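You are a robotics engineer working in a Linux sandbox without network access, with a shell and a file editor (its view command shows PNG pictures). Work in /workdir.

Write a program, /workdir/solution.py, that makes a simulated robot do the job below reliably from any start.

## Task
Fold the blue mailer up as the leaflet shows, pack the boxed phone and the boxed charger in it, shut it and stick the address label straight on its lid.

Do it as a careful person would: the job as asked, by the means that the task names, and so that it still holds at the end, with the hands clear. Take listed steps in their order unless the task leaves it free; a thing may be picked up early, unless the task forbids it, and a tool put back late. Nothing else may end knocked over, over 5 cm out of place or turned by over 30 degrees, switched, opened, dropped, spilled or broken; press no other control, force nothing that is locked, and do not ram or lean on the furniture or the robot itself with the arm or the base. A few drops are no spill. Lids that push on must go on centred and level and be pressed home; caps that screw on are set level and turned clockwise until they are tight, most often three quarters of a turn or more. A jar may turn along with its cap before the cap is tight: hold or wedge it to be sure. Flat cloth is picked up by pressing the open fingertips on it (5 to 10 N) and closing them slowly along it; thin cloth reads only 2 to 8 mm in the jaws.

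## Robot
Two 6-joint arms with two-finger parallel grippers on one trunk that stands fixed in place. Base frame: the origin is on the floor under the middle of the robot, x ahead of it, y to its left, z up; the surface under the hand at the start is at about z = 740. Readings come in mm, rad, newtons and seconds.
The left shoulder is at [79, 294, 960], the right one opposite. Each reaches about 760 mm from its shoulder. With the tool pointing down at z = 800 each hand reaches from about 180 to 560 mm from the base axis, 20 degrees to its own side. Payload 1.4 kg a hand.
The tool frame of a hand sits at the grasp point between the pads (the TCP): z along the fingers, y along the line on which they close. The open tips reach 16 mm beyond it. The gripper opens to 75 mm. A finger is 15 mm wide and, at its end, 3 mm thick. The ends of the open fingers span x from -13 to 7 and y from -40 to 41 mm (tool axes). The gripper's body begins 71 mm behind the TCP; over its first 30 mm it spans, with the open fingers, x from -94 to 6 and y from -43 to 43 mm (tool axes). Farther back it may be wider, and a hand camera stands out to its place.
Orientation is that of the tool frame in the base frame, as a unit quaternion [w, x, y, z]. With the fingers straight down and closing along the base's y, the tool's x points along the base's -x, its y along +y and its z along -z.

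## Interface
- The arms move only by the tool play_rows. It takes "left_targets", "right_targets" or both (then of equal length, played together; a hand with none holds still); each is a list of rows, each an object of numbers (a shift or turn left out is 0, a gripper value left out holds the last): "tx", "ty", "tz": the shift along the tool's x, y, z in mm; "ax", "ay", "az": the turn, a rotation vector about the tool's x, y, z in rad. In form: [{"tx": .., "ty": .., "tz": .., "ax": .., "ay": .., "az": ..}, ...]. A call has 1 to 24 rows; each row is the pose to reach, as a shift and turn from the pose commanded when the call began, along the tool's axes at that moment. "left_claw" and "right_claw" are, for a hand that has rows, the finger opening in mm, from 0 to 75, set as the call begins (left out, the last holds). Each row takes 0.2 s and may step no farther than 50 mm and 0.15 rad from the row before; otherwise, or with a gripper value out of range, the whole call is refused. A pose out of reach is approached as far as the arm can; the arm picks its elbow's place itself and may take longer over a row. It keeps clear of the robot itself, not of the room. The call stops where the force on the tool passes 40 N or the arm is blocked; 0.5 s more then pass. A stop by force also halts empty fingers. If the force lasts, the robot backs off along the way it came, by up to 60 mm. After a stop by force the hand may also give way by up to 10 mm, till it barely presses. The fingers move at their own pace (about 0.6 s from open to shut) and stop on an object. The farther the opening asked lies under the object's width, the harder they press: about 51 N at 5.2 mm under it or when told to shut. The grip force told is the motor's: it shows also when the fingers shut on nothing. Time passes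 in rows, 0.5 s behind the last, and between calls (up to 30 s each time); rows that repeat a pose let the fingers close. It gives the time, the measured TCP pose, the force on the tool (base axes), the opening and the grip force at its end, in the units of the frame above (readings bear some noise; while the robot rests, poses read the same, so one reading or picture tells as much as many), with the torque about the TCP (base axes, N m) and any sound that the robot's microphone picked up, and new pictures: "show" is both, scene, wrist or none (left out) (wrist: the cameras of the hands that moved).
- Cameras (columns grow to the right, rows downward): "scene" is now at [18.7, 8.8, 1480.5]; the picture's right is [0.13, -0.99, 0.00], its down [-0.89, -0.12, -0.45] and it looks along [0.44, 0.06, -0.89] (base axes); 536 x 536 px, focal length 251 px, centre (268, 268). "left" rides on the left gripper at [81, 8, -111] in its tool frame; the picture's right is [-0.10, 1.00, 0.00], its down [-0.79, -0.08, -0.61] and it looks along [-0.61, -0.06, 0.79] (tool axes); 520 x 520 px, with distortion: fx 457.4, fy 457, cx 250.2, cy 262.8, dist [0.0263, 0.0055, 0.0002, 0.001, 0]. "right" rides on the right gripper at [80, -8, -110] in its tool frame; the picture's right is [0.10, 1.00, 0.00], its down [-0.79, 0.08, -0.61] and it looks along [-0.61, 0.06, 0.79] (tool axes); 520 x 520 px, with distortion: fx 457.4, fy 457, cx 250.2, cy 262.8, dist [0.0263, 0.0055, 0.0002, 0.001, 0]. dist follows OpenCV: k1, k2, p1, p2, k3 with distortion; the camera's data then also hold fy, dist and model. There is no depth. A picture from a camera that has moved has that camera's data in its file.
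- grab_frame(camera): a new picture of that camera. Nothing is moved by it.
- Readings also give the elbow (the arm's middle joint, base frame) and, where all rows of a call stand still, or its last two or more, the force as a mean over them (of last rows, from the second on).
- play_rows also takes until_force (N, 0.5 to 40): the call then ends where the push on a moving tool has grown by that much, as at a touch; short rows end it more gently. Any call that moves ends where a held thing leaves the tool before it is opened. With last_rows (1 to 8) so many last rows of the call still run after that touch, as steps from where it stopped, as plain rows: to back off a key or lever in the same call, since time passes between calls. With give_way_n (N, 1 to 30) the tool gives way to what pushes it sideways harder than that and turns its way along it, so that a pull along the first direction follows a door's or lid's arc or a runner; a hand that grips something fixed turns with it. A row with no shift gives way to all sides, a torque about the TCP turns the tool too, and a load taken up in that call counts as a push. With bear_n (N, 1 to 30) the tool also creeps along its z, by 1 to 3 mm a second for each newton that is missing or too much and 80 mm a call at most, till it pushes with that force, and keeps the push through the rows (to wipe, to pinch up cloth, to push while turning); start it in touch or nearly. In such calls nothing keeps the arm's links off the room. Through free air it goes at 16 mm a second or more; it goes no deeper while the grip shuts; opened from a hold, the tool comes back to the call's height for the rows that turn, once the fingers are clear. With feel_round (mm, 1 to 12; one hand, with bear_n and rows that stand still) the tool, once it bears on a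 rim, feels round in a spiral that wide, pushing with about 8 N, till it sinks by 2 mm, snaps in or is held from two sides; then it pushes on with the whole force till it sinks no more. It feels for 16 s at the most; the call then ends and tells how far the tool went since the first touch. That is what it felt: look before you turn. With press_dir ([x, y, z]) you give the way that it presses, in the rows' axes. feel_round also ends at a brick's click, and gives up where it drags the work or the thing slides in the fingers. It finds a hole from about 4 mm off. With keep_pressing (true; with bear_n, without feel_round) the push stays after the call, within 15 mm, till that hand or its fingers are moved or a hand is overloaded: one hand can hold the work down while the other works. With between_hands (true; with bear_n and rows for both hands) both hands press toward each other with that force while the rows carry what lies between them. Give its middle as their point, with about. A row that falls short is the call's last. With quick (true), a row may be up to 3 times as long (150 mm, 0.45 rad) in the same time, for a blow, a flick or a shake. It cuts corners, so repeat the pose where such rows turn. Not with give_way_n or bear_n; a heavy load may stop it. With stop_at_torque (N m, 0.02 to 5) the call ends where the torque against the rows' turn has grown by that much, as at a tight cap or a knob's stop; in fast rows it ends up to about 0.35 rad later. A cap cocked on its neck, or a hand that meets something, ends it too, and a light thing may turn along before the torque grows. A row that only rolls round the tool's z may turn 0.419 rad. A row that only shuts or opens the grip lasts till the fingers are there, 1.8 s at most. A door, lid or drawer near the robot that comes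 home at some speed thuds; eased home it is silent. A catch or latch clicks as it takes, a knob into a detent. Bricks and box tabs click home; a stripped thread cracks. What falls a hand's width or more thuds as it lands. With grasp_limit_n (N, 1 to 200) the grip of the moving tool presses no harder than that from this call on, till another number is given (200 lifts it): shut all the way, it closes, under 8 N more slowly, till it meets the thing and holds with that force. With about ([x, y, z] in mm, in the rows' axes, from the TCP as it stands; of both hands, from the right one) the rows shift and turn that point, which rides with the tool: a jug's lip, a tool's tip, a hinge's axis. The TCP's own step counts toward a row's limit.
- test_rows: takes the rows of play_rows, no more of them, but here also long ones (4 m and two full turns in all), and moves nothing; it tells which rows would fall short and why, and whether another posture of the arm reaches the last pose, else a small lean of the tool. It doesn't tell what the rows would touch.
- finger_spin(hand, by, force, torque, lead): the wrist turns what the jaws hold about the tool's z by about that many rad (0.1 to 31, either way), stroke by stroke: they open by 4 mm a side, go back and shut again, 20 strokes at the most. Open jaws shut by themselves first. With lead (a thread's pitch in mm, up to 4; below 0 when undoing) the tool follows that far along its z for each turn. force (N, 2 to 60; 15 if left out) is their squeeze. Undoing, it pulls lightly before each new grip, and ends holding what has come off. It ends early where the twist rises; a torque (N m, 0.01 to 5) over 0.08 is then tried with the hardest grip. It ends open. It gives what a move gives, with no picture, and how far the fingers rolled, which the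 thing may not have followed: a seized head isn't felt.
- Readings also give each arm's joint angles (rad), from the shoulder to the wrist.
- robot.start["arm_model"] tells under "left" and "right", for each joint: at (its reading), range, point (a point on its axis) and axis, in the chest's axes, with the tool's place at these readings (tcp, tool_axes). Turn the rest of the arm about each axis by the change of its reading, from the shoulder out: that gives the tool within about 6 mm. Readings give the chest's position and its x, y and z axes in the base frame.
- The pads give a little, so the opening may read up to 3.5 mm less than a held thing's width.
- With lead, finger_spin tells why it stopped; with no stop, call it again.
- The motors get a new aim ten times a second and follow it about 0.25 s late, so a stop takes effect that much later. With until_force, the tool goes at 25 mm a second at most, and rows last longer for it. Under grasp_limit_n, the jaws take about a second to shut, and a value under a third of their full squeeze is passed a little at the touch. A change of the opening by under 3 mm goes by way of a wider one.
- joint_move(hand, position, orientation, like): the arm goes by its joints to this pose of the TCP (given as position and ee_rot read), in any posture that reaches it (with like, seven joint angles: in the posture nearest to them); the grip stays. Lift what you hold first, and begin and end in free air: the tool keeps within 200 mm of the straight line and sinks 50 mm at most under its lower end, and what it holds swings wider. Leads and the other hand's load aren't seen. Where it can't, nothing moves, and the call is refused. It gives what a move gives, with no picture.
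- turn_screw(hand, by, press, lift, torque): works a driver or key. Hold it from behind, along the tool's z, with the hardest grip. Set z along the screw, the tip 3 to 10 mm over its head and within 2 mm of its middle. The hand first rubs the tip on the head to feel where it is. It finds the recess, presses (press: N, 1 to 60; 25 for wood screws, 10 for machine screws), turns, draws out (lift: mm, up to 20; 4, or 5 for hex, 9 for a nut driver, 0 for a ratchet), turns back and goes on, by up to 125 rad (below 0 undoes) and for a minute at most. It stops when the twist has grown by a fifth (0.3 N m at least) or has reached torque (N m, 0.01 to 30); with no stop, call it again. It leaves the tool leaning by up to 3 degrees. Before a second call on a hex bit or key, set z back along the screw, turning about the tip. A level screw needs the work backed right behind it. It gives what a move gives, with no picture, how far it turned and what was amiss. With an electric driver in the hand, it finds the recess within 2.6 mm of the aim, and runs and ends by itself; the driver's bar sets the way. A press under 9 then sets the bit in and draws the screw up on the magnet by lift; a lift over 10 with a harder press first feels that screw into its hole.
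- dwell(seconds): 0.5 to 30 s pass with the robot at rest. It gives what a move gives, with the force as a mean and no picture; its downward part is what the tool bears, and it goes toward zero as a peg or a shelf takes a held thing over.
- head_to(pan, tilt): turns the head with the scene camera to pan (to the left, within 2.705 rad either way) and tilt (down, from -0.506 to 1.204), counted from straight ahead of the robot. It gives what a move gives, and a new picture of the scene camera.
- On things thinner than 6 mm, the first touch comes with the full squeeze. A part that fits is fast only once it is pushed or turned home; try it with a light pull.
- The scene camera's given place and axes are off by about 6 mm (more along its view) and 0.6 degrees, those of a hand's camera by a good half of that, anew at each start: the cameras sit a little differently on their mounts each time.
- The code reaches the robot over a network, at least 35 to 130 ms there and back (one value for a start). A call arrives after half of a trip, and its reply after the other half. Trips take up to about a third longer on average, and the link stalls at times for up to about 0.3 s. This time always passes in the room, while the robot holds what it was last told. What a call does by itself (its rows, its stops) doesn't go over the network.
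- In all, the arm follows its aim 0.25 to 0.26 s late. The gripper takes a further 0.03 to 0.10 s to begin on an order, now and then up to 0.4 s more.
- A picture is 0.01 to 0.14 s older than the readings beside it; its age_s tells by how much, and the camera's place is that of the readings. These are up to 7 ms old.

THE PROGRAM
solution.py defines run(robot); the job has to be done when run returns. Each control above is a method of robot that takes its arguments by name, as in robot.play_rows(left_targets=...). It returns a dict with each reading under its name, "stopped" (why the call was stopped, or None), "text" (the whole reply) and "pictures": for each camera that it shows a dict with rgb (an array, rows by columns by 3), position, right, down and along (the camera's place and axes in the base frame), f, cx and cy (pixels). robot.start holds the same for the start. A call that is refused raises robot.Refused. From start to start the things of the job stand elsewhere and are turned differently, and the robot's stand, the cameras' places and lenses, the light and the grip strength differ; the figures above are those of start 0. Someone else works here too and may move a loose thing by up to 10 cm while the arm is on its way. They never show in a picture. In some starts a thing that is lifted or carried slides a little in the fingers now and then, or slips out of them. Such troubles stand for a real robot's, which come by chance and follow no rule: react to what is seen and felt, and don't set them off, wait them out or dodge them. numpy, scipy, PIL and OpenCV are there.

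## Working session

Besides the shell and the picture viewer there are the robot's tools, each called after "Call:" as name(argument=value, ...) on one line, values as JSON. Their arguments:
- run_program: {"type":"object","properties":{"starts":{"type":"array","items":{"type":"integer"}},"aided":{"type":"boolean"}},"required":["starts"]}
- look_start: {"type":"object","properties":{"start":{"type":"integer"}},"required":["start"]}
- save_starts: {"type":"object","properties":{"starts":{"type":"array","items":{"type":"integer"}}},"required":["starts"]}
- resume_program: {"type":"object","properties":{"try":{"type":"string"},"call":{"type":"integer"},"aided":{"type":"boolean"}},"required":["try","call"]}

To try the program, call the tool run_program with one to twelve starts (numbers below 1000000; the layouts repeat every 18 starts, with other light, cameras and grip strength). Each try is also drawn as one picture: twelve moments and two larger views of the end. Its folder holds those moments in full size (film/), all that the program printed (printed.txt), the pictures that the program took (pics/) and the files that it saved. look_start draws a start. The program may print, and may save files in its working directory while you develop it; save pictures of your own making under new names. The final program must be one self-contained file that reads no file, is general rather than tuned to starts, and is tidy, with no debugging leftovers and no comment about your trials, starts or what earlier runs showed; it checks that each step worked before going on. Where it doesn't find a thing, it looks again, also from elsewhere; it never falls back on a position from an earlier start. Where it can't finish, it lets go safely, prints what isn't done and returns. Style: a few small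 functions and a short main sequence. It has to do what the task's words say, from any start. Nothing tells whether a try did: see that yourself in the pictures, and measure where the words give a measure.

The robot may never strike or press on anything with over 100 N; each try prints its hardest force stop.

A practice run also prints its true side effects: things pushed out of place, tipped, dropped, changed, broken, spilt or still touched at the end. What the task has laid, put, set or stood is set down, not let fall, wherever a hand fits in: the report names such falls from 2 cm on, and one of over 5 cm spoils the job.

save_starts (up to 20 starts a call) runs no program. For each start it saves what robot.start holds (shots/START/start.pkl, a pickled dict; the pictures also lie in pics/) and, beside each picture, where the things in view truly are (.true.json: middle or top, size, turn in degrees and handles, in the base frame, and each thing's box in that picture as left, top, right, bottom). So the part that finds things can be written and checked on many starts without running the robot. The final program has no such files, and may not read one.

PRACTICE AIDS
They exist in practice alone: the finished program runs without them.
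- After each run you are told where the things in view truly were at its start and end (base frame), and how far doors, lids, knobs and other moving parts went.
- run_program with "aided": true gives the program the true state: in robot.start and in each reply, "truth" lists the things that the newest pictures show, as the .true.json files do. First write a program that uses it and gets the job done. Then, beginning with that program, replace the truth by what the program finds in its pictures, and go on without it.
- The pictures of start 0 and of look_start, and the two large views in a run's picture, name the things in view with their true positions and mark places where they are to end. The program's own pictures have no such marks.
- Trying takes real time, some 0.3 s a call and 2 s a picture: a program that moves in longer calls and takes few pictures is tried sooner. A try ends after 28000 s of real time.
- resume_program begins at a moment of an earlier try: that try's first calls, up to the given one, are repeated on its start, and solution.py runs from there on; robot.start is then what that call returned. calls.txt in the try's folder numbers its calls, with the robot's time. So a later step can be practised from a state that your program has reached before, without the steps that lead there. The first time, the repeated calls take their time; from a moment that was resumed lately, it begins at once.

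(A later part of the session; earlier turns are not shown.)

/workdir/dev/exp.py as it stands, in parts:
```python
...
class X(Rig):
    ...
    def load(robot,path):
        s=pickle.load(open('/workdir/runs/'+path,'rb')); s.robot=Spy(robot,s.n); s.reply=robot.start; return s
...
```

```bash
cd /workdir && cat dev/geo.py dev/plan.py dev/exp.py solution.py
```

```text
import sys; sys.path.insert(0,'/workdir/dev')
from ctl import *
from scipy.spatial import cKDTree, ConvexHull
def skin(V,step=5.):
    V=np.array(V,float); out=[]
    for s in ConvexHull(V).simplices:
        a,b,c=V[s]; n=int(max(np.linalg.norm(a-b),np.linalg.norm(a-c),np.linalg.norm(b-c))/step)+1
        out+=[a+(b-a)*i/n+(c-a)*j/n for i in range(n+1) for j in range(n+1-i)]
    out=np.array(out); _,i=np.unique(np.round(out/step*1.5),axis=0,return_index=True); return np.r_[out[i],V]
def box(x,y,z): return [(a,b,c) for a in x for b in y for c in z]
def cyl(c0,c1,r):
    c0,c1=np.array(c0,float),np.array(c1,float); d=(c1-c0)/np.linalg.norm(c1-c0); u=np.cross(d,[.3,.5,.8]); u/=np.linalg.norm(u); v=np.cross(d,u)
    return [c+r*(np.cos(a)*u+np.sin(a)*v) for c in (c0,c1) for a in np.arange(12)*np.pi/6]
FING=np.r_[skin(box((-6,6),(0,3),(16,))+box((-40,6),(0,10),(-25,))),skin(box((-40,6),(0,10),(-25,))+box((-70,6),(0,24),(-62,))),skin(box((-90,6),(0,24),(-71,-62)))]
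RACK=skin(box((-70,-20),(-57,57),(-73,-88)))
BODY=skin(box((-94,6),(-43,43),(-71,-101))); MOT=skin(cyl([-44,0,-100],[-44,0,-195],30))
CAM={h:skin(box((72,105),(8*s-14,8*s+14),(-138,-105))) for h,s in SIDE.items()}; STALK=skin(box((-20,80),(-4,4),(-128,-120)))
def parts(h,T,w):
    q=ik(h,T); P,A,_=chain(h,q)
    d={'fing':apply(T,np.r_[FING+[0,w/2,0],(FING+[0,w/2,0])*[1,-1,1]]),'body':apply(T,np.r_[BODY,RACK] if w<45 else BODY),'mot':apply(T,MOT),'cam':apply(T,CAM[h]),'stalk':apply(T,STALK)}
    d['w5']=skin(cyl(P[4]-A[4]*10,P[4]+A[4]*70,30),8); d['w4']=skin(cyl(P[3]-A[3]*35,P[3]+A[3]*35,30),8)
    d['fore']=skin(cyl(P[3],P[3]+(P[2]-P[3])*.6,30),10)
    return d
def dist(A,B):
    out=[]
    for a in A:
        t=cKDTree(A[a])
        for b in B: out.append((t.query(B[b],distance_upper_bound=150)[0].min(),a,b))
    return sorted(out)

from box import *
def boxdist(P,angles):
    """distance of points (mailer frame) to each panel"""
    F=folded(angles); out={}
    for n,(_,_,_,poly) in PANELS.items():
        Q=apply(inv(F[n]),P); A=np.array(poly,float); E=np.roll(A,-1,0)-A; N=np.c_[E[:,1],-E[:,0]]/np.linalg.norm(E,axis=1)[:,None]
        N*=np.sign(((A-A.mean(0))*N).sum(1))[:,None]
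        d=np.maximum(((Q[:,None,:2]-A)*N).sum(2).max(1),0); out[n]=np.hypot(d,np.maximum(np.abs(Q[:,2]-1.5)-1.5,0))
    return out
def touching(h,T,w,M,angles,lim=4):
    o=[]
    for part,P in parts(h,T,w).items():
        if part in('fore','w4','w5'): continue
        Q=apply(inv(M),P); far=np.linalg.norm(apply(inv(T),P)[:,2:]-16,axis=1)>14
        for n,d in boxdist(Q[far],angles).items():
            if d.min()<lim: o.append(f"{h[0]}.{part}~{n if isinstance(n,str) else n[0]+'+-'[n[1]<0]}:{d.min():.0f}")
        if Q[far,2].min()<lim: o.append(f'{h[0]}.{part}~table:{Q[far,2].min():.0f}')
    return o
import sys; sys.path.insert(0,'/workdir/dev')
from ctl import *; from box import *; import geo
np.set_printoptions(precision=1,suppress=True,linewidth=220)
PLACES=[(376,36),(360,-15),(420,10),(400,130),(400,240)]
def chk(tag,left=None,right=None,A={},wl=0,wr=0,places=PLACES):
    H={h:(T,w) for h,T,w in (('left',left,wl),('right',right,wr)) if T is not None}; o=f'{tag:9s}'
    for h,(T,w) in H.items():
        Ms=[frame(p=[*p,740]) for p in places]
        o+=f' {h[0]}m '+' '.join(f'{margin(h,M@T):.2f}' for M in Ms)
        o+=f" pole{min(np.hypot(*apply(M@T,[-44,0,-166])[:2]) for M in Ms):.0f}"
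    for p in places:
        M=frame(p=[*p,740])
        if all(ik(h,M@T) is not None for h,(T,w) in H.items()):
            if len(H)==2:
                d=geo.dist(*[geo.parts(h,M@T,w) for h,(T,w) in H.items()]); o+=' | '+' '.join(f'{b}~{c}:{a:.0f}' for a,b,c in d[:2] if a<80)
            o+=' | '+' '.join(t for h,(T,w) in H.items() for t in geo.touching(h,M@T,w,M,A,6)); break
    print(o)
import pickle, cv2, os
from ctl import *
from box import *
import geo
np.set_printoptions(precision=1,suppress=True,linewidth=220)
AB={'front wall':'F','back wall':'B','lid':'Lid','tuck flap':'Tk','left front ear':'lfe','right front ear':'rfe','left back ear':'lbe','right back ear':'rbe','left outer wall':'lo','left wall top':'lt','left inner wall':'li','right outer wall':'ro','right wall top':'rt','right inner wall':'ri','left lid wing':'lw','right lid wing':'rw'}
KEY={'front wall':'front','back wall':'back','lid':'lid','tuck flap':'tuck',**{f'{h} {a}':(b,s) for h,s in SIDE.items() for a,b in (('front ear','front ear'),('back ear','back ear'),('outer wall','outer'),('wall top','top'),('inner wall','inner'),('lid wing','wing'))}}
class Spy:
    def __init__(s,robot,n=0): s.r=robot; s.n=n; s.start=robot.start; s.Refused=robot.Refused; s.pics=[]; s.last=robot.start; s.tag=''; s.rec=[]
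    def __getattr__(s,name):
        def f(**kw):
            r=getattr(s.r,name)(**kw); s.n+=1
            extra=[l for l in r['text'].split('\n') if not l.startswith(('left_','right_','chest','head','clock','taken')) and 'joints allow' not in l]
            if extra: print('   !',s.n,extra)
            for c,p in (r.get('pictures') or {}).items():
                s.pics.append((s.n,c,s.tag,p))
            s.last=r
            return r
        return f
def truth(r): return {t['name']:t for t in r.get('truth',[])}
def angles(r):
    T=truth(r); o=' '.join(f"{a}={T['blue mailer '+n]['now']:.0f}" for n,a in AB.items() if 'blue mailer '+n in T and abs(T['blue mailer '+n]['now'])>.5)
    if 'blue mailer' in T: m=T['blue mailer']; o=f"M{[int(v) for v in m['centre']]} {m['yaw']+90:.0f} t{m['tilt']:.0f} "+o
    return o
class X(Rig):
    def setup(s,start):
        E,s.M=pickle.load(open('/workdir/dev/cal.pkl','rb'))[start]
        for h,a in s.arms.items(): a.err=E[h]; a.goal=a.pose
    def rep(s,tag,hands=('left','right')):
        o=f'{s.robot.n:3d} {tag:10s}'
        for h in hands:
            a=s.arms[h]; p=apply(inv(s.M)@a.pose,[0,0,16]); g=apply(inv(s.M)@a.goal,[0,0,16])
            o+=f' {h[0]} {p} e{p-g} f{s.M[:3,:3].T@a.push()} w{a.width:.0f}'
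        print(o,'|',angles(s.robot.last),s.check())
    def check(s):
        A=s.known(); L,R=[s.arms[h] for h in SIDE]; d=geo.dist(geo.parts('left',L.pose,L.width),geo.parts('right',R.pose,R.width))[0]
        o=[f'{d[1]}~{d[2]}:{d[0]:.0f}'] if d[0]<20 else []
        return ' '.join(o+[t for h in SIDE for t in geo.touching(h,s.arms[h].pose,s.arms[h].width,s.M,A)])
    def known(s):
        s.A=getattr(s,'A',{})
        for n,t in truth(s.robot.last).items():
            if 'now' in t and n[12:] in KEY: s.A[KEY[n[12:]]]=t['now']
        return s.A
    def go(s,left=None,right=None,fl=None,fr=None,cl=None,cr=None,tag=None,**kw):
        P={h:([s.M@t for t in T] if isinstance(T,list) else s.M@T) for h,T in (('left',left),('right',right)) if T is not None}
        for h,T in P.items():
            m=min(margin(h,t) for t in (T if isinstance(T,list) else [T]))
            if m<.05: print('MARGIN',tag,h,m)
        s.robot.tag=tag or ''
        s.move(P,force={h:s.M[:3,:3]@np.array(f,float) for h,f in (('left',fl),('right',fr)) if f is not None},claw={h:c for h,c in (('left',cl),('right',cr)) if c is not None},**kw)
        if tag: s.rep(tag,list(P))
    def snap(s,*cams,tag=''):
        s.robot.tag=tag
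        for c in cams:
            r=s.robot.grab_frame(camera=c); print('    snap',s.robot.n,c,tag,angles(r))
    def keep(s,name):
        rob=s.robot; s.robot=None; s.n=rob.n; rep=s.reply; s.reply=None
        pickle.dump(s,open(f'state_{name}.pkl','wb')); s.robot=rob; s.reply=rep; print('KEEP',name,rob.n)
    @staticmethod
    def load(robot,path):
        s=pickle.load(open('/workdir/runs/'+path,'rb')); s.robot=Spy(robot,s.n); s.reply=robot.start; return s
    def sheet(s,cols=4,size=390):
        ims=[]
        for n,c,tag,p in s.robot.pics:
            im=p['rgb'][:,:,::-1]
            if c=='scene':
                from vis0 import project,cam_frame
                u=project(p,cam_frame(p),s.M[:3,3]+[20,0,30]).astype(int); im=im[max(0,u[1]-90):u[1]+90,max(0,u[0]-90):u[0]+90]
            else: im=im[::-1,::-1]
            im=cv2.resize((255*(im/255.)**.7).astype(np.uint8),(size,size),interpolation=cv2.INTER_CUBIC if c=='scene' else cv2.INTER_AREA)
            cv2.putText(im,f'{n} {c} {tag}',(4,18),0,.6,(0,255,255),2); ims.append(im)
        while len(ims)%cols: ims.append(ims[0]*0)
        for k in range(0,len(ims),cols*3):
            part=ims[k:k+cols*3]
            cv2.imwrite(f'/workdir/v/s{k//(cols*3)}.png',np.vstack([np.hstack(part[i:i+cols]) for i in range(0,len(part),cols)]))

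import sys
sys.stdout=open('log.txt','w',buffering=1)
def tip(x,h): return apply(inv(x.M)@x.arms[h].pose,[0,0,16])
def frc(x,h): return x.M[:3,:3].T@x.arms[h].push()
def one(x,h,T,f=None,c=None,**kw): x.go(**{h:T,'f'+h[0]:f,'c'+h[0]:c},**kw)
def catch(x,h,edge,inward,R,N=4):
    """tip on the table, against the edge; returns the tip's place"""
    edge,inward=np.array(edge,float),np.array(inward,float); Z=np.array([0,0,1.])
    one(x,h,at(edge-10*inward+10*Z,R),step=15,settle=1)
    one(x,h,at(edge-9*inward+1*Z,R),[0,0,-1.5],step=3,tag='down')
    z0=tip(x,h)[2]
    one(x,h,at(edge-2*inward+z0*Z,R),2*inward-1*Z,step=3,tag='in')
    one(x,h,at(edge-2*inward+z0*Z,R),N*inward-2.*Z,step=3,tag='in')
    return tip(x,h)
def arc(hinge,out,a,r,off=0.):
    """point at angle a (deg) round a hinge, r along the panel, off on its outer side"""
    a=np.radians(a); out=np.array(out,float); Z=np.array([0,0,1.])
    return np.array(hinge,float)+r*(np.cos(a)*out+np.sin(a)*Z)+off*(np.sin(a)*out-np.cos(a)*Z)
import sys; sys.path.insert(0,'/workdir/dev')
from exp import *
def W(a): return rx(np.radians(-20))@lean(20,20,np.interp(a,[0,50],[20,0]))
def run(robot):
    x=X(Spy(robot)); x.setup('start0')
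    H=lean(90,20,42)
    x.go(right=at([-40,14,60],H),left=at([215,120,100],W(0)),cl=0,cr=0)
    x.go(right=at([-40,14,12],H),step=15,settle=1)
    x.go(right=at([-40,14,3],H),fr=[3,1,-18],step=4,tag='hold',show='both')
    n=np.array([.943,.333,0]); e=np.array([201,100,0.])
    p=catch(x,'left',e+3*n,-n,W(0),5)
    for a in (10,20,27):
        F=folded({'back':a,'lid':min(a*.7,12)})['lid']
        x.go(left=at(apply(F,p+[0,0,min(a/5,2)]),W(a/3)),fl=F[:3,:3]@(-6*n+[0,0,min(a/10,1.5)]),step=8,tag=f'lift{a}')
    x.go(left=[at(apply(F,p+12*n),W(9)),at(p+14*n+[0,0,40],W(9))],step=12,tag='drop')
    x.go(left=at(p+10*n+[0,0,2],W(12)),step=12,tag='down',show='both')
    x.go(left=at(p+[0,0,2],W(12)),fl=-3*n,step=5,tag='in')
    for a in (20,35,50,65,80,95,110,120):
        F=folded({'back':a,'lid':min(a*.5,10)})['lid']
        x.go(left=at(apply(F,p+[0,0,2]+np.interp(a,[20,50,95],[0,8,14])*-n+[0,0,-np.interp(a,[20,50,95],[10,8,4])]),W(a)),fl=F[:3,:3]@(-np.interp(a,[20,50,80],[4,3,0])*n+[0,0,1.5]),step=12,tag=f'lift{a}',show='both' if a in(50,110) else 'none')
    x.keep('b120')
    x.go(right=[at([-45,10,15],H),at([-90,-200,40],lean(90,45,30))],step=25,tag='leave')
    for a in (135,150,165):
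        F=folded({'back':a,'lid':5})['lid']
        x.go(left=at(apply(F,p-14*n+[0,0,-1]),W(a)),fl=[0,0,-2],step=12,tag=f'lift{a}',show='both' if a in(135,160) else 'none')
    q=apply(F,p-14*n); q[2]=10
    x.go(left=at(q,W(a)),fl=[0,0,-15],step=12,tag='press',show='both')
    x.go(left=[at(q+[0,0,15],W(a)),at(q+[0,70,30],W(a)),at(q+[0,80,100],W(a))],step=12,tag='off',show='both')
    x.keep('back')
    x.sheet()
```

View /workdir/start0/pics/000_scene.png

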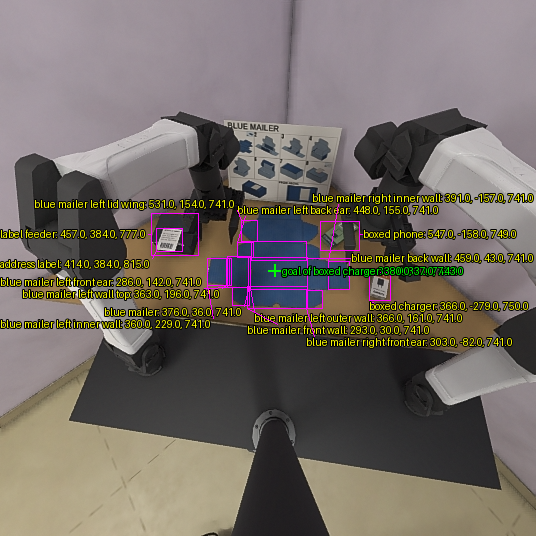

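```bash
cd /workdir && ls start0/pics shots/0 shots/0/pics v runs/019_start0 runs/019_start0/film && cat shots/0/pics/*scene*.true.json | python3 -c "
import json,sys
d=json.load(sys.stdin)
for t in (d if isinstance(d,list) else d.get('things',d)): print(t)
" | head -60; cat runs/019_start0/log.txt; cat dev/lay.py dev/vis0.py dev/tmpl.py dev/errm.py dev/mkcal.py
```

```text
runs/019_start0:
calls.txt
film
film.png
log.txt
pics
printed.txt
solution.py
state_b120.pkl
state_back.pkl

runs/019_start0/film:
00_0s.png
01_5s.png
02_13s.png
03_19s.png
04_26s.png
05_35s.png
06_37s.png
07_46s.png
08_52s.png
09_54s.png
10_64s.png
11_64s.png

shots/0:
pics
start.pkl

shots/0/pics:
000_left.json
000_left.png
000_left.true.json
000_right.json
000_right.png
000_right.true.json
000_scene.json
000_scene.png
000_scene.true.json

start0/pics:
000_left.json
000_left.png
000_right.json
000_right.png
000_scene.json
000_scene.png

v:
a.png
b.png
mosaic.png
s0.png
s1.png
{'name': 'blue mailer', 'centre': [376.0, 36.0, 741.0], 'size': [186.0, 103.0, 3.0], 'yaw': -86.0, 'tilt': 0, 'foot_top_z': [740.0, 743.0], 'box': [248, 257, 307, 289]}
{'name': 'boxed phone', 'centre': [547.0, -158.0, 749.0], 'size': [56.0, 128.0, 19.0], 'yaw': 46.0, 'tilt': 0, 'foot_top_z': [740.0, 759.0], 'box': [320, 221, 359, 250]}
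{'name': 'blue mailer inside', 'top': [380.0, 37.0, 743.0], 'size': [142.0, 76.0], 'yaw': -86.0}
{'name': 'boxed charger', 'centre': [366.0, -279.0, 750.0], 'size': [46.0, 78.0, 20.0], 'yaw': 77.0, 'tilt': 0, 'foot_top_z': [740.0, 760.0], 'box': [369, 272, 390, 300]}
{'name': 'address label', 'centre': [414.0, 384.0, 815.0], 'size': [60.0, 80.0, 0.0], 'yaw': -90.0, 'tilt': 0, 'foot_top_z': [815.0, 816.0], 'box': [156, 228, 182, 251]}
{'name': 'blue mailer left wall top', 'centre': [363.0, 196.0, 741.0], 'moves': 'turns', 'axis': [1.0, 0.08, 0.0], 'pivot': [363.0, 192.0, 741.0], 'now': -0.0, 'shut_open': [90.0, 0.0], 'box': [226, 258, 231, 285]}
{'name': 'blue mailer left outer wall', 'centre': [366.0, 161.0, 741.0], 'moves': 'turns', 'axis': [1.0, 0.08, 0.0], 'pivot': [368.0, 129.0, 741.0], 'now': -0.0, 'shut_open': [90.0, 0.0], 'box': [227, 256, 250, 287]}
{'name': 'blue mailer left inner wall', 'centre': [360.0, 229.0, 741.0], 'handles': [[359.0, 253.0, 741.0]], 'moves': 'turns', 'axis': [1.0, 0.08, 0.0], 'pivot': [363.0, 199.0, 741.0], 'now': -0.0, 'shut_open': [90.0, 0.0], 'box': [207, 258, 229, 285]}
{'name': 'blue mailer left front ear', 'centre': [286.0, 142.0, 741.0], 'handles': [[288.0, 159.0, 741.0]], 'moves': 'turns', 'axis': [1.0, 0.08, 0.0], 'pivot': [285.0, 119.0, 741.0], 'now': -0.0, 'shut_open': [90.0, 0.0], 'box': [232, 287, 249, 305]}
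{'name': 'blue mailer left back ear', 'centre': [448.0, 155.0, 741.0], 'handles': [[443.0, 171.0, 741.0]], 'moves': 'turns', 'axis': [1.0, 0.08, 0.0], 'pivot': [452.0, 132.0, 741.0], 'now': 0.0, 'shut_open': [90.0, 0.0], 'box': [237, 242, 253, 257]}
{'name': 'blue mailer front wall', 'centre': [293.0, 30.0, 741.0], 'moves': 'turns', 'axis': [-0.08, 1.0, 0.0], 'pivot': [324.0, 32.0, 741.0], 'now': 0.0, 'shut_open': [90.0, 0.0], 'box': [247, 286, 307, 308]}
{'name': 'blue mailer right front ear', 'centre': [303.0, -82.0, 741.0], 'handles': [[308.0, -99.0, 741.0]], 'moves': 'turns', 'axis': [-1.0, -0.08, 0.0], 'pivot': [299.0, -60.0, 741.0], 'now': -0.0, 'shut_open': [90.0, 0.0], 'box': [306, 290, 322, 308]}
{'name': 'blue mailer back wall', 'centre': [459.0, 43.0, 741.0], 'moves': 'turns', 'axis': [0.08, -1.0, 0.0], 'pivot': [427.0, 40.0, 741.0], 'now': -0.0, 'shut_open': [90.0, 0.0], 'box': [251, 241, 306, 260]}
{'name': 'blue mailer left lid wing', 'centre': [531.0, 154.0, 741.0], 'handles': [[539.0, 177.0, 741.0]], 'moves': 'turns', 'axis': [1.0, 0.08, 0.0], 'pivot': [532.0, 131.0, 741.0], 'now': 0.0, 'shut_open': [90.0, 0.0], 'box': [241, 220, 257, 241]}
{'name': 'label feeder', 'centre': [457.0, 384.0, 777.0], 'size': [120.0, 118.0, 75.0], 'yaw': -90.0, 'tilt': 0, 'foot_top_z': [740.0, 815.0], 'box': [151, 213, 198, 255]}
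{'name': 'blue mailer right inner wall', 'centre': [391.0, -157.0, 741.0], 'handles': [[393.0, -180.0, 741.0]], 'moves': 'turns', 'axis': [-1.0, -0.08, 0.0], 'pivot': [388.0, -126.0, 741.0], 'now': -0.0, 'shut_open': [90.0, 0.0], 'box': [328, 261, 349, 289]}
  4 hold       r [-46.   11.8   2.4] e[-6.  -2.2 -0.6] f[  6.6   2.  -20.5] w0 | M[376, 36, 741] 4 t0  
  7 down       l [210.4 105.5   3.2] e[-1.9  1.5  2.2] f[ 0.9 -0.6 -3.4] w0 | M[376, 36, 741] 4 t0  
  8 in         l [208.3 103.5   2.2] e[ 2.6  1.9 -1. ] f[-2.1 -0.7 -1.7] w0 | M[376, 36, 741] 4 t0  
  9 in         l [205.8 103.1   1.7] e[ 0.1  1.4 -1.6] f[-4.9 -1.5 -2.4] w0 | M[376, 36, 741] 4 t0  
 10 lift10     l [199.2 100.7  37.7] e[-1.  -2.4 -3.5] f[-6.3 -1.   1.9] w0 | M[376, 36, 741] 4 t0 B=9 Lid=7 lw=6 
 11 lift20     l [135.5  95.1  54.5] e[-51.4  -8.  -18.8] f[-0.3  0.2  1.2] w0 | M[376, 36, 741] 4 t0 Lid=1 
 12 lift27     l [124.   97.4  65.1] e[-53.1  -5.7 -24.2] f[-0.1  0.4  2.4] w0 | M[376, 36, 741] 4 t0 Lid=1 
 13 drop       l [217.8 107.   41.8] e[-1.2 -0.8  0.1] f[-0.2  0.5  0.6] w0 | M[376, 36, 741] 4 t0 Lid=1 
 14 down       l [213.5 108.1   3.1] e[-1.7  1.7 -0.5] f[ 0.1 -0.3  0.2] w0 | M[376, 36, 741] 4 t0 Lid=1 
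 15 in         l [207.8 105.    2.3] e[ 2.   1.9 -1.4] f[-2.8 -1.3 -1.2] w0 | M[377, 36, 741] 4 t0 Lid=1 
 16 lift20     l [161.8 103.7  50.1] e[-31.8   0.6 -11.8] f[-0.3 -0.6 -0.8] w0 | M[377, 36, 741] 4 t0 F=1 lw=1 
 17 lift35     l [144.7 100.8  87.9] e[-25.1  -1.   -6.8] f[-0.2 -0.4 -0.1] w0 | M[377, 37, 741] 4 t0 F=1 lw=1 
 18 lift50     l [117.3 102.3 109.9] e[-21.6   1.8  -9.5] f[-0.1 -0.2  0.5] w0 | M[377, 37, 741] 4 t0 F=1 lw=1 
 19 lift65     l [ 89.1  99.  132.8] e[-14.5  -0.8  -3.6] f[ 0.2 -0.2 -0.3] w0 | M[377, 37, 741] 4 t0 F=1 lw=1 
 20 lift80     l [ 53.5  98.8 144.1] e[-12.1  -0.3   0.7] f[ 0.1  0.  -0.1] w0 | M[377, 37, 741] 4 t0 F=1 lw=1 rw=1 
 21 lift95     l [ 16.8  99.2 138.5] e[-10.9   0.8  -1.5] f[-0.1  0.  -0.7] w0 | M[377, 37, 741] 4 t0 F=1 lw=1 rw=1 
 22 lift110    l [-19.7 100.2 125.7] e[-12.3   1.8  -3.4] f[-0.2  0.7 -0.2] w0 | M[377, 37, 741] 4 t0 F=1 lw=1 rw=1 
 23 lift120    l [-40.9 100.2 115.7] e[-12.2   1.8  -1.3] f[0.3 0.4 0.1] w0 | M[377, 37, 741] 4 t0 F=1 lw=1 rw=1 
KEEP b120 23
 24 leave      r [ -90.2 -201.8   41.8] e[-0.2 -1.8  1.8] f[ 1.2  0.8 -3.1] w0 | M[377, 35, 742] 5 t0 F=1 lw=1 rw=1 
 25 lift135    l [-54.4 102.   93.7] e[-2.3  3.5 -3.1] f[ 0.  -0.4 -1.2] w0 | M[377, 35, 742] 5 t0 F=1 
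 26 lift150    l [-77.1 102.5  60.1] e[-3.8  4.  -6.6] f[-0.1  0.3 -0.5] w0 | M[377, 35, 742] 5 t0 F=1 
 27 lift165    l [-90.2 102.3  26.9] e[-4.3  3.9 -5.2] f[ 0.1  0.2 -0.3] w0 | M[377, 35, 742] 5 t0 F=1 
   ! 28 ["left hand out of reach, approached as far as the arm can: row 2 (row 2: the arm would meet the robot's body; short by 4.0 mm and 0.0 rad)"]
 28 press      l [-97.  118.9   4.4] e[-10.9  20.4  -5.6] f[ -0.1  -4.4 -15.9] w0 | M[376, 35, 742] 5 t0 rfe=1 
 29 off        l [-86.5 180.  114.7] e[-0.4  1.6  4.7] f[ 0.3 -1.5 -2.4] w0 | M[376, 35, 742] 5 t0 rfe=1 
KEEP back 29
import sys,json,glob,pickle; sys.path.insert(0,'/workdir/dev')
from tmpl import *
def layout(s):
    T={}
    for f in glob.glob(f'/workdir/shots/{s}/pics/*.true.json'):
        for t in json.load(open(f))['things']: T[t['name']]=t
    return T
def rect(t):
    a=np.radians(t['yaw']); c=np.array(t['centre'][:2]); R=rz(a)[:2,:2]
    return np.array([c+R@[i*t['size'][0]/2,j*t['size'][1]/2] for i,j in ((1,1),(1,-1),(-1,-1),(-1,1))])
if __name__=='__main__':
    ims=[]
    for s in range(18):
        st=pickle.load(open(f'/workdir/shots/{s}/start.pkl','rb')); p=st['pictures']['scene']; T=layout(s)
        sc=.3; im=rectify(p,cam_frame(p),xr=(50,900),yr=(-700,800),z=740,s=sc)[:,:,::-1].copy()
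        px=lambda P:np.round(np.c_[(800-P[:,1])*sc,(900-P[:,0])*sc]).astype(np.int32)
        for n in ('boxed phone','boxed charger','label feeder','address label','mailer leaflet'):
            if n in T: cv2.polylines(im,[px(rect(T[n]))],True,(0,0,255))
        m=T['blue mailer']; M=frame(rz(np.radians(m['yaw']+90)),m['centre']); H=np.array([[*q,0] for q in HALF if q]); H=np.r_[H,H[::-1]*[1,-1,1]]
        cv2.polylines(im,[px(apply(M,H))],True,(0,255,255))
        for y in (300,-300,0): cv2.circle(im,tuple(px(np.array([[60,y]]))[0].tolist()),3,(0,255,0),-1)
        cv2.putText(im,f"{s}: {m['centre'][:2]} {m['yaw']+90:.0f}",(4,14),0,.5,(0,255,255),1); ims.append(im)
    cv2.imwrite('/workdir/v/a.png',np.vstack([np.hstack(ims[i:i+3]) for i in range(0,18,3)]))
import cv2, numpy as np
from kin import *
def cam_frame(pic):
    R=np.array([pic['right'],pic['down'],pic['along']]).T
    return frame(Rot.from_matrix(R).as_matrix(),pic['position'])
def project(pic,T,P):
    c=apply(inv(T),P); z=np.maximum(c[...,2],1e-3); x,y=c[...,0]/z,c[...,1]/z
    k1,k2,p1,p2,k3=pic.get('dist',np.zeros(5))
    r2=np.minimum(x*x+y*y,4); g=1+r2*(k1+r2*(k2+r2*k3))
    u=x*g+2*p1*x*y+p2*(r2+2*x*x); v=y*g+p1*(r2+2*y*y)+2*p2*x*y
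    return np.stack([pic['f']*u+pic['cx'],pic.get('fy',pic['f'])*v+pic['cy']],-1)
def rectify(pic,T,xr=(-130,285),yr=(-240,240),z=3,s=2.):
    X,Y=np.meshgrid(np.arange(xr[1],xr[0],-1/s),np.arange(yr[1],yr[0],-1/s),indexing='ij')
    uv=project(pic,T,np.stack([X,Y,X*0+z],-1)).astype(np.float32)
    return cv2.remap(pic['rgb'],uv[...,0],uv[...,1],cv2.INTER_CUBIC)
import sys; sys.path.insert(0,'/workdir/dev')
from raw import *; from vis0 import *
from scipy.optimize import least_squares
from scipy.ndimage import map_coordinates
HALF=[(-103.7,0),(-104.7,5),(-107,8.3),(-110.5,10.2),(-114.6,10.7),(-114.6,90),None,(-112.8,92),(-111.5,112),(-98,137),(-57,137),None,(-53,139),(-53,156.3),None,(-48.4,158),(-46,223.3),(-12,223.3),None,(12,223.3),(46,223.3),(48.4,158),None,(53,156.3),(53,139),None,(57,137),(98,137),(111.5,112),(112.5,98),None,(120.3,97),(127.3,110.5),(139.5,124),(158,136),(188.3,136),(206.3,85),None,(217,77.3),(251,77.3),(261,74.3),(268,67.3),(271,57),(271,0)]
def samples(half=HALF,step=3.):
    P,N=[],[]
    for a,b in zip(half,half[1:]):
        if a is None or b is None: continue
        a,b=np.array(a,float),np.array(b,float); l=np.linalg.norm(b-a); n=max(1,int(l/step)); d=(b-a)/l
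        for t in (np.arange(n)+.5)/n:
            for s in (1,-1):
                P.append([*(a+t*(b-a))*[1,s],3]); N.append([-d[1],d[0]*s,0])
    return np.array(P),np.array(N)
def creases():
    P,N=[],[]
    for x,w in ((-51.6,85),(51.6,85),(114.2,78),(215,74)):
        for y in np.arange(-w,w,6): P.append([x,y,3]);N.append([1,0,0])
    for y,a,b in ((93.2,-48,-14),(93.2,14,48),(90,-110,-58),(90,58,110),(82.5,120,205)):
        for x in np.arange(a,b,6):
            for s in (1,-1): P.append([x,y*s,3]);N.append([0,1,0])
    return np.array(P,float),np.array(N,float)
def maps(pic):
    im=cv2.GaussianBlur(pic['rgb'].astype(np.float32),(0,0),.7)
    return (im[...,2]-im[...,0])/(im.sum(-1)+30), im
def look(pic,T,P,N,reach,m):
    uv=project(pic,T,P); t=project(pic,T,P+np.cross(N,[0,0,1])*.5)-uv; o=project(pic,T,P+N*.5)-uv
    n=np.stack([-t[:,1],t[:,0]],1); n/=np.linalg.norm(n,axis=1)[:,None]+1e-9; n*=np.sign((n*o).sum(1))[:,None]
    s=np.arange(-reach-3,reach+3.01,.5); Q=uv[:,None]+n[:,None]*s[None,:,None]
    return uv,n,s,map_coordinates(m,[Q[...,1],Q[...,0]],order=1,cval=np.nan)
def fit(pic,T,use_crease=True,reaches=(45,30,20,12,8,5,4,3,3),half=HALF):
    b,im=maps(pic); P,N=samples(half); C,CN=creases()
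    for reach in reaches:
        uv,n,s,v=look(pic,T,P,N,reach,b); _,_,_,vb=look(pic,T,P,N,reach,im[...,2]-im[...,0]*.5)
        g=vb[:,:-2]-vb[:,2:]; 
        ok=np.zeros_like(g,bool); ok[:,5:-5]=(v[:,:-12]>.1)&(v[:,12:]<.03)
        ok&=(np.fmin.accumulate(v[:,::-1],1)[:,::-1][:,1:-1]<(-.08 if reach>6 else 0.0))
        g=np.where(ok,np.nan_to_num(g),0); k=(g*(1-.5*np.abs(s[1:-1])/(reach+3))).argmax(1); good=g.max(1)>4
        i=np.arange(len(k)); k=np.clip(k,2,g.shape[1]-3); w=g[i[:,None],k[:,None]+np.arange(-2,3)]; off=s[1:-1][k]+.5*(w@np.arange(-2,3))/(w.sum(1)+1e-9)
        PP,tg,nn,W=P[good],(uv+n*off[:,None])[good],n[good],np.ones(good.sum())
        ne=good.sum()
        if use_crease and reach<=8:
            uv,n,s,v=look(pic,T,C,CN,reach+4,cv2.GaussianBlur(im[...,2],(0,0),1.3)); _,_,_,vb=look(pic,T,C,CN,reach+4,b)
            g=(v[:,:-16]+v[:,16:])/2-v[:,8:-8]; gd=(np.nan_to_num(vb).min(1)>.12)&(np.nan_to_num(g).max(1)>3); off=s[8:-8][np.nan_to_num(g).argmax(1)]
            PP=np.r_[PP,C[gd]];tg=np.r_[tg,(uv+n*off[:,None])[gd]];nn=np.r_[nn,n[gd]];W=np.r_[W,np.ones(gd.sum())*use_crease]
        if len(PP)<10: return T,None
        c=PP.mean(0); A=frame(p=c)
        mk=lambda x: A@twist(x*[1,1,1,.005,.005,.005])@inv(A)@T
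        r=least_squares(lambda x: np.r_[W*((project(pic,mk(x),PP)-tg)*nn).sum(1),x*(.5 if reach>15 else .05)],np.zeros(6),loss='cauchy',f_scale=max(reach/4,.7))
        T=mk(r.x)
    res=r.fun[:len(PP)]
    return T,dict(n=ne,nc=len(PP)-ne,mad=np.median(np.abs(res[:ne])),res=res,P=PP,ne=ne)
if __name__=='__main__':
    acc=[];out={}
    for run,M in (('003_start0',frame(rz(np.radians(4.4)),[376,36,740])),('003_start3',frame(rz(np.radians(-6)),[367,50,740]))):
        L=pickle.load(open(f'/workdir/runs/{run}/log.pkl','rb'))
        for k,e in enumerate(L):
            if e['tag']!='cal': continue
            h,pic=list(e['r']['pictures'].items())[0]
            T0=inv(M)@cam_frame(pic); T,info=fit(pic,T0)
            out[run,k]=(T,info)
            if info and info['mad']<1 and info['n']>100:
                im=rectify(pic,T,s=3).astype(np.float32); bl=(im[...,2]-im[...,0])/(im.sum(-1)+30)
                bad=cv2.morphologyEx((np.abs(bl)<.06).astype(np.uint8),cv2.MORPH_OPEN,np.ones((15,15)))
                bad=cv2.dilate(bad,np.ones((21,21)))>0
                acc.append(np.where(bad[...,None],0,im).astype(np.uint8))
    print(len(acc),np.round([v[1]['mad'] for v in out.values() if v[1]],1))
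    S=sum(a.astype(np.float32) for a in acc); n=sum((a.sum(-1)>0).astype(np.float32) for a in acc)
    im=(S/np.maximum(n,1)[...,None]*1.4).clip(0,255).astype(np.uint8)[:,:,::-1].copy()
    cv2.imwrite('/workdir/v/mosaic.png',im)
    for p in HALF:
        if p:
            for s in (1,-1): cv2.circle(im,(round((240-p[1]*s)*3),round((285-p[0])*3)),2,(0,0,255),-1)
    cv2.imwrite('/workdir/v/a.png',im)
    pickle.dump(out,open('/workdir/dev/fits.pkl','wb'))
import sys; sys.path.insert(0,'/workdir/dev')
from raw import *; from vis0 import *; from tmpl import samples
from scipy.optimize import least_squares
np.set_printoptions(precision=2,suppress=True,linewidth=200)
F=pickle.load(open('/workdir/dev/fits.pkl','rb'))
for run,M in (('003_start0',frame(rz(np.radians(4.4)),[376,36,740])),('003_start3',frame(rz(np.radians(-6)),[367,50,740]))):
    L=pickle.load(open(f'/workdir/runs/{run}/log.pkl','rb'))
    for h in SIDE:
        D=[]
        for k,e in enumerate(L):
            if e['tag']=='cal' and h in e['r']['pictures']:
                T,info=F[run,k]; pic=e['r']['pictures'][h]
                if not info or info['mad']>.7 or info['n']<120: continue
                q=ik(h,tool(e['r'],h)); qc=ik(h,e['cmd'][h]); q0=joints(L[k-1]['r'],h)
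                D.append(dict(q=q,e=qc-q,s=np.sign(q-q0),X=inv(tool(e['r'],h))@cam_frame(pic),T=M@T,P=apply(M,info['P'][::5]),pic=pic,k=k))
        def grav(q):
            pts,ax,T=chain(h,q); ms=[(1.4,(pts[1]+pts[2])/2,2),(1.0,(pts[2]+pts[3])/2,3),(.5,(pts[3]+pts[4])/2,4),(.9,apply(T,[-35,0,-115]),6)]
            return np.array([sum(ax[j]@np.cross(p-pts[j],[0,0,-m*9.81e-3]) for m,p,n in ms if j<n) for j in range(6)])
        for d in D: d['g']=grav(d['q'])
        def model(x,d):
            q=d['q']+x[:6]*.01+x[12:18]*.001*d['g']+x[18:24]*.001*d['s']+x[24:30]*.001*np.tanh(d['g']*5)+x[36:42]*.001*(d['q']-[.4,.4,1.5,1.2,1.57,0])
            return twist(x[30:36]*[1,1,1,.001,.001,.001])@fk(h,q)@twist(x[6:12]*[1,1,1,.001,.001,.001])@d['X']
        def res(x):
            return np.concatenate([(project(d['pic'],model(x,d),d['P'])-project(d['pic'],d['T'],d['P'])).ravel()*3/np.sqrt(len(d['P'])) for d in D])
        print(run,h,len(D))
        for name,idx in (('none',[]),('off',range(6)),('off+cam',range(12)),('+flex',range(18)),('+lash dir',range(24)),('+lash grav',[*range(18),*range(24,30)]),('+base',[*range(18),*range(24,36)]),('all',range(42))):
            idx=list(idx); x=np.zeros(42)
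            def f(v):
                x[idx]=v; return np.r_[res(x),v*.1]
            if idx: r=least_squares(f,np.zeros(len(idx)),loss='soft_l1'); x[idx]=r.x
            tip=np.array([apply(d['T']@inv(d['X']),[0,0,0])-apply(model(x,d)@inv(d['X']),[0,0,0]) for d in D])
            ang=np.degrees([gap(d['T'],model(x,d))[1] for d in D])
            print(f'  {name:10s} px {np.sqrt((res(x)**2).sum()/9/len(D)):.2f} tip',np.sqrt((tip**2).mean(0)),'ang %.2f'%np.median(ang), x[idx].round(1) if name in('+flex','all') else '')
import sys; sys.path.insert(0,'/workdir/dev')
from raw import *; from vis0 import *; from ctl import *
from scipy.optimize import least_squares
np.set_printoptions(precision=2,suppress=True,linewidth=200)
F=pickle.load(open('/workdir/dev/fits.pkl','rb')); out={}
for run,M in (('003_start0',frame(rz(np.radians(4.4)),[376,36,740])),('003_start3',frame(rz(np.radians(-6)),[367,50,740]))):
    L=pickle.load(open(f'/workdir/runs/{run}/log.pkl','rb')); D=[]
    for k,e in enumerate(L):
        if e['tag']=='cal':
            h,pic=list(e['r']['pictures'].items())[0]; T,info=F[run,k]
            if not info or info['mad']>.4 or info['n']<120: continue
            q=ik(h,tool(e['r'],h)); qc=ik(h,e['cmd'][h])
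            D.append(dict(h=h,q=q,way=np.clip((qc-q)/DRAG,-1,1),X=inv(tool(e['r'],h))@cam_frame(pic),T=T,P=info['P'][::8],pic=pic))
    n=len(ARM_SPREAD)
    def parts(x): return {'left':x[:n]*ARM_SPREAD,'right':x[n:2*n]*ARM_SPREAD},M@twist([x[-3]*.5,x[-2]*.5,0,0,0,x[-1]*.004])
    def cam(E,d): return true_tool(d['h'],d['q'],d['way'],E[d['h']])@twist(E[d['h']][-6:])@d['X']
    def res(x):
        E,MM=parts(x)
        return np.concatenate([(project(d['pic'],inv(MM)@cam(E,d),d['P'])-project(d['pic'],d['T'],d['P'])).ravel()*2/np.sqrt(len(d['P'])) for d in D]+[x])
    r=least_squares(res,np.zeros(2*n+3),loss='soft_l1'); E,MM=parts(r.x)
    tip=np.array([apply(MM@d['T']@inv(d['X']),[0,0,0])-apply(cam(E,d)@inv(d['X']),[0,0,0]) for d in D])
    print(run,np.sqrt((tip**2).mean(0)),r.x[:n],r.x[n:],sep='\n')
    out[run[4:]]=(E,MM)
pickle.dump(out,open('/workdir/dev/cal.pkl','wb'))
```

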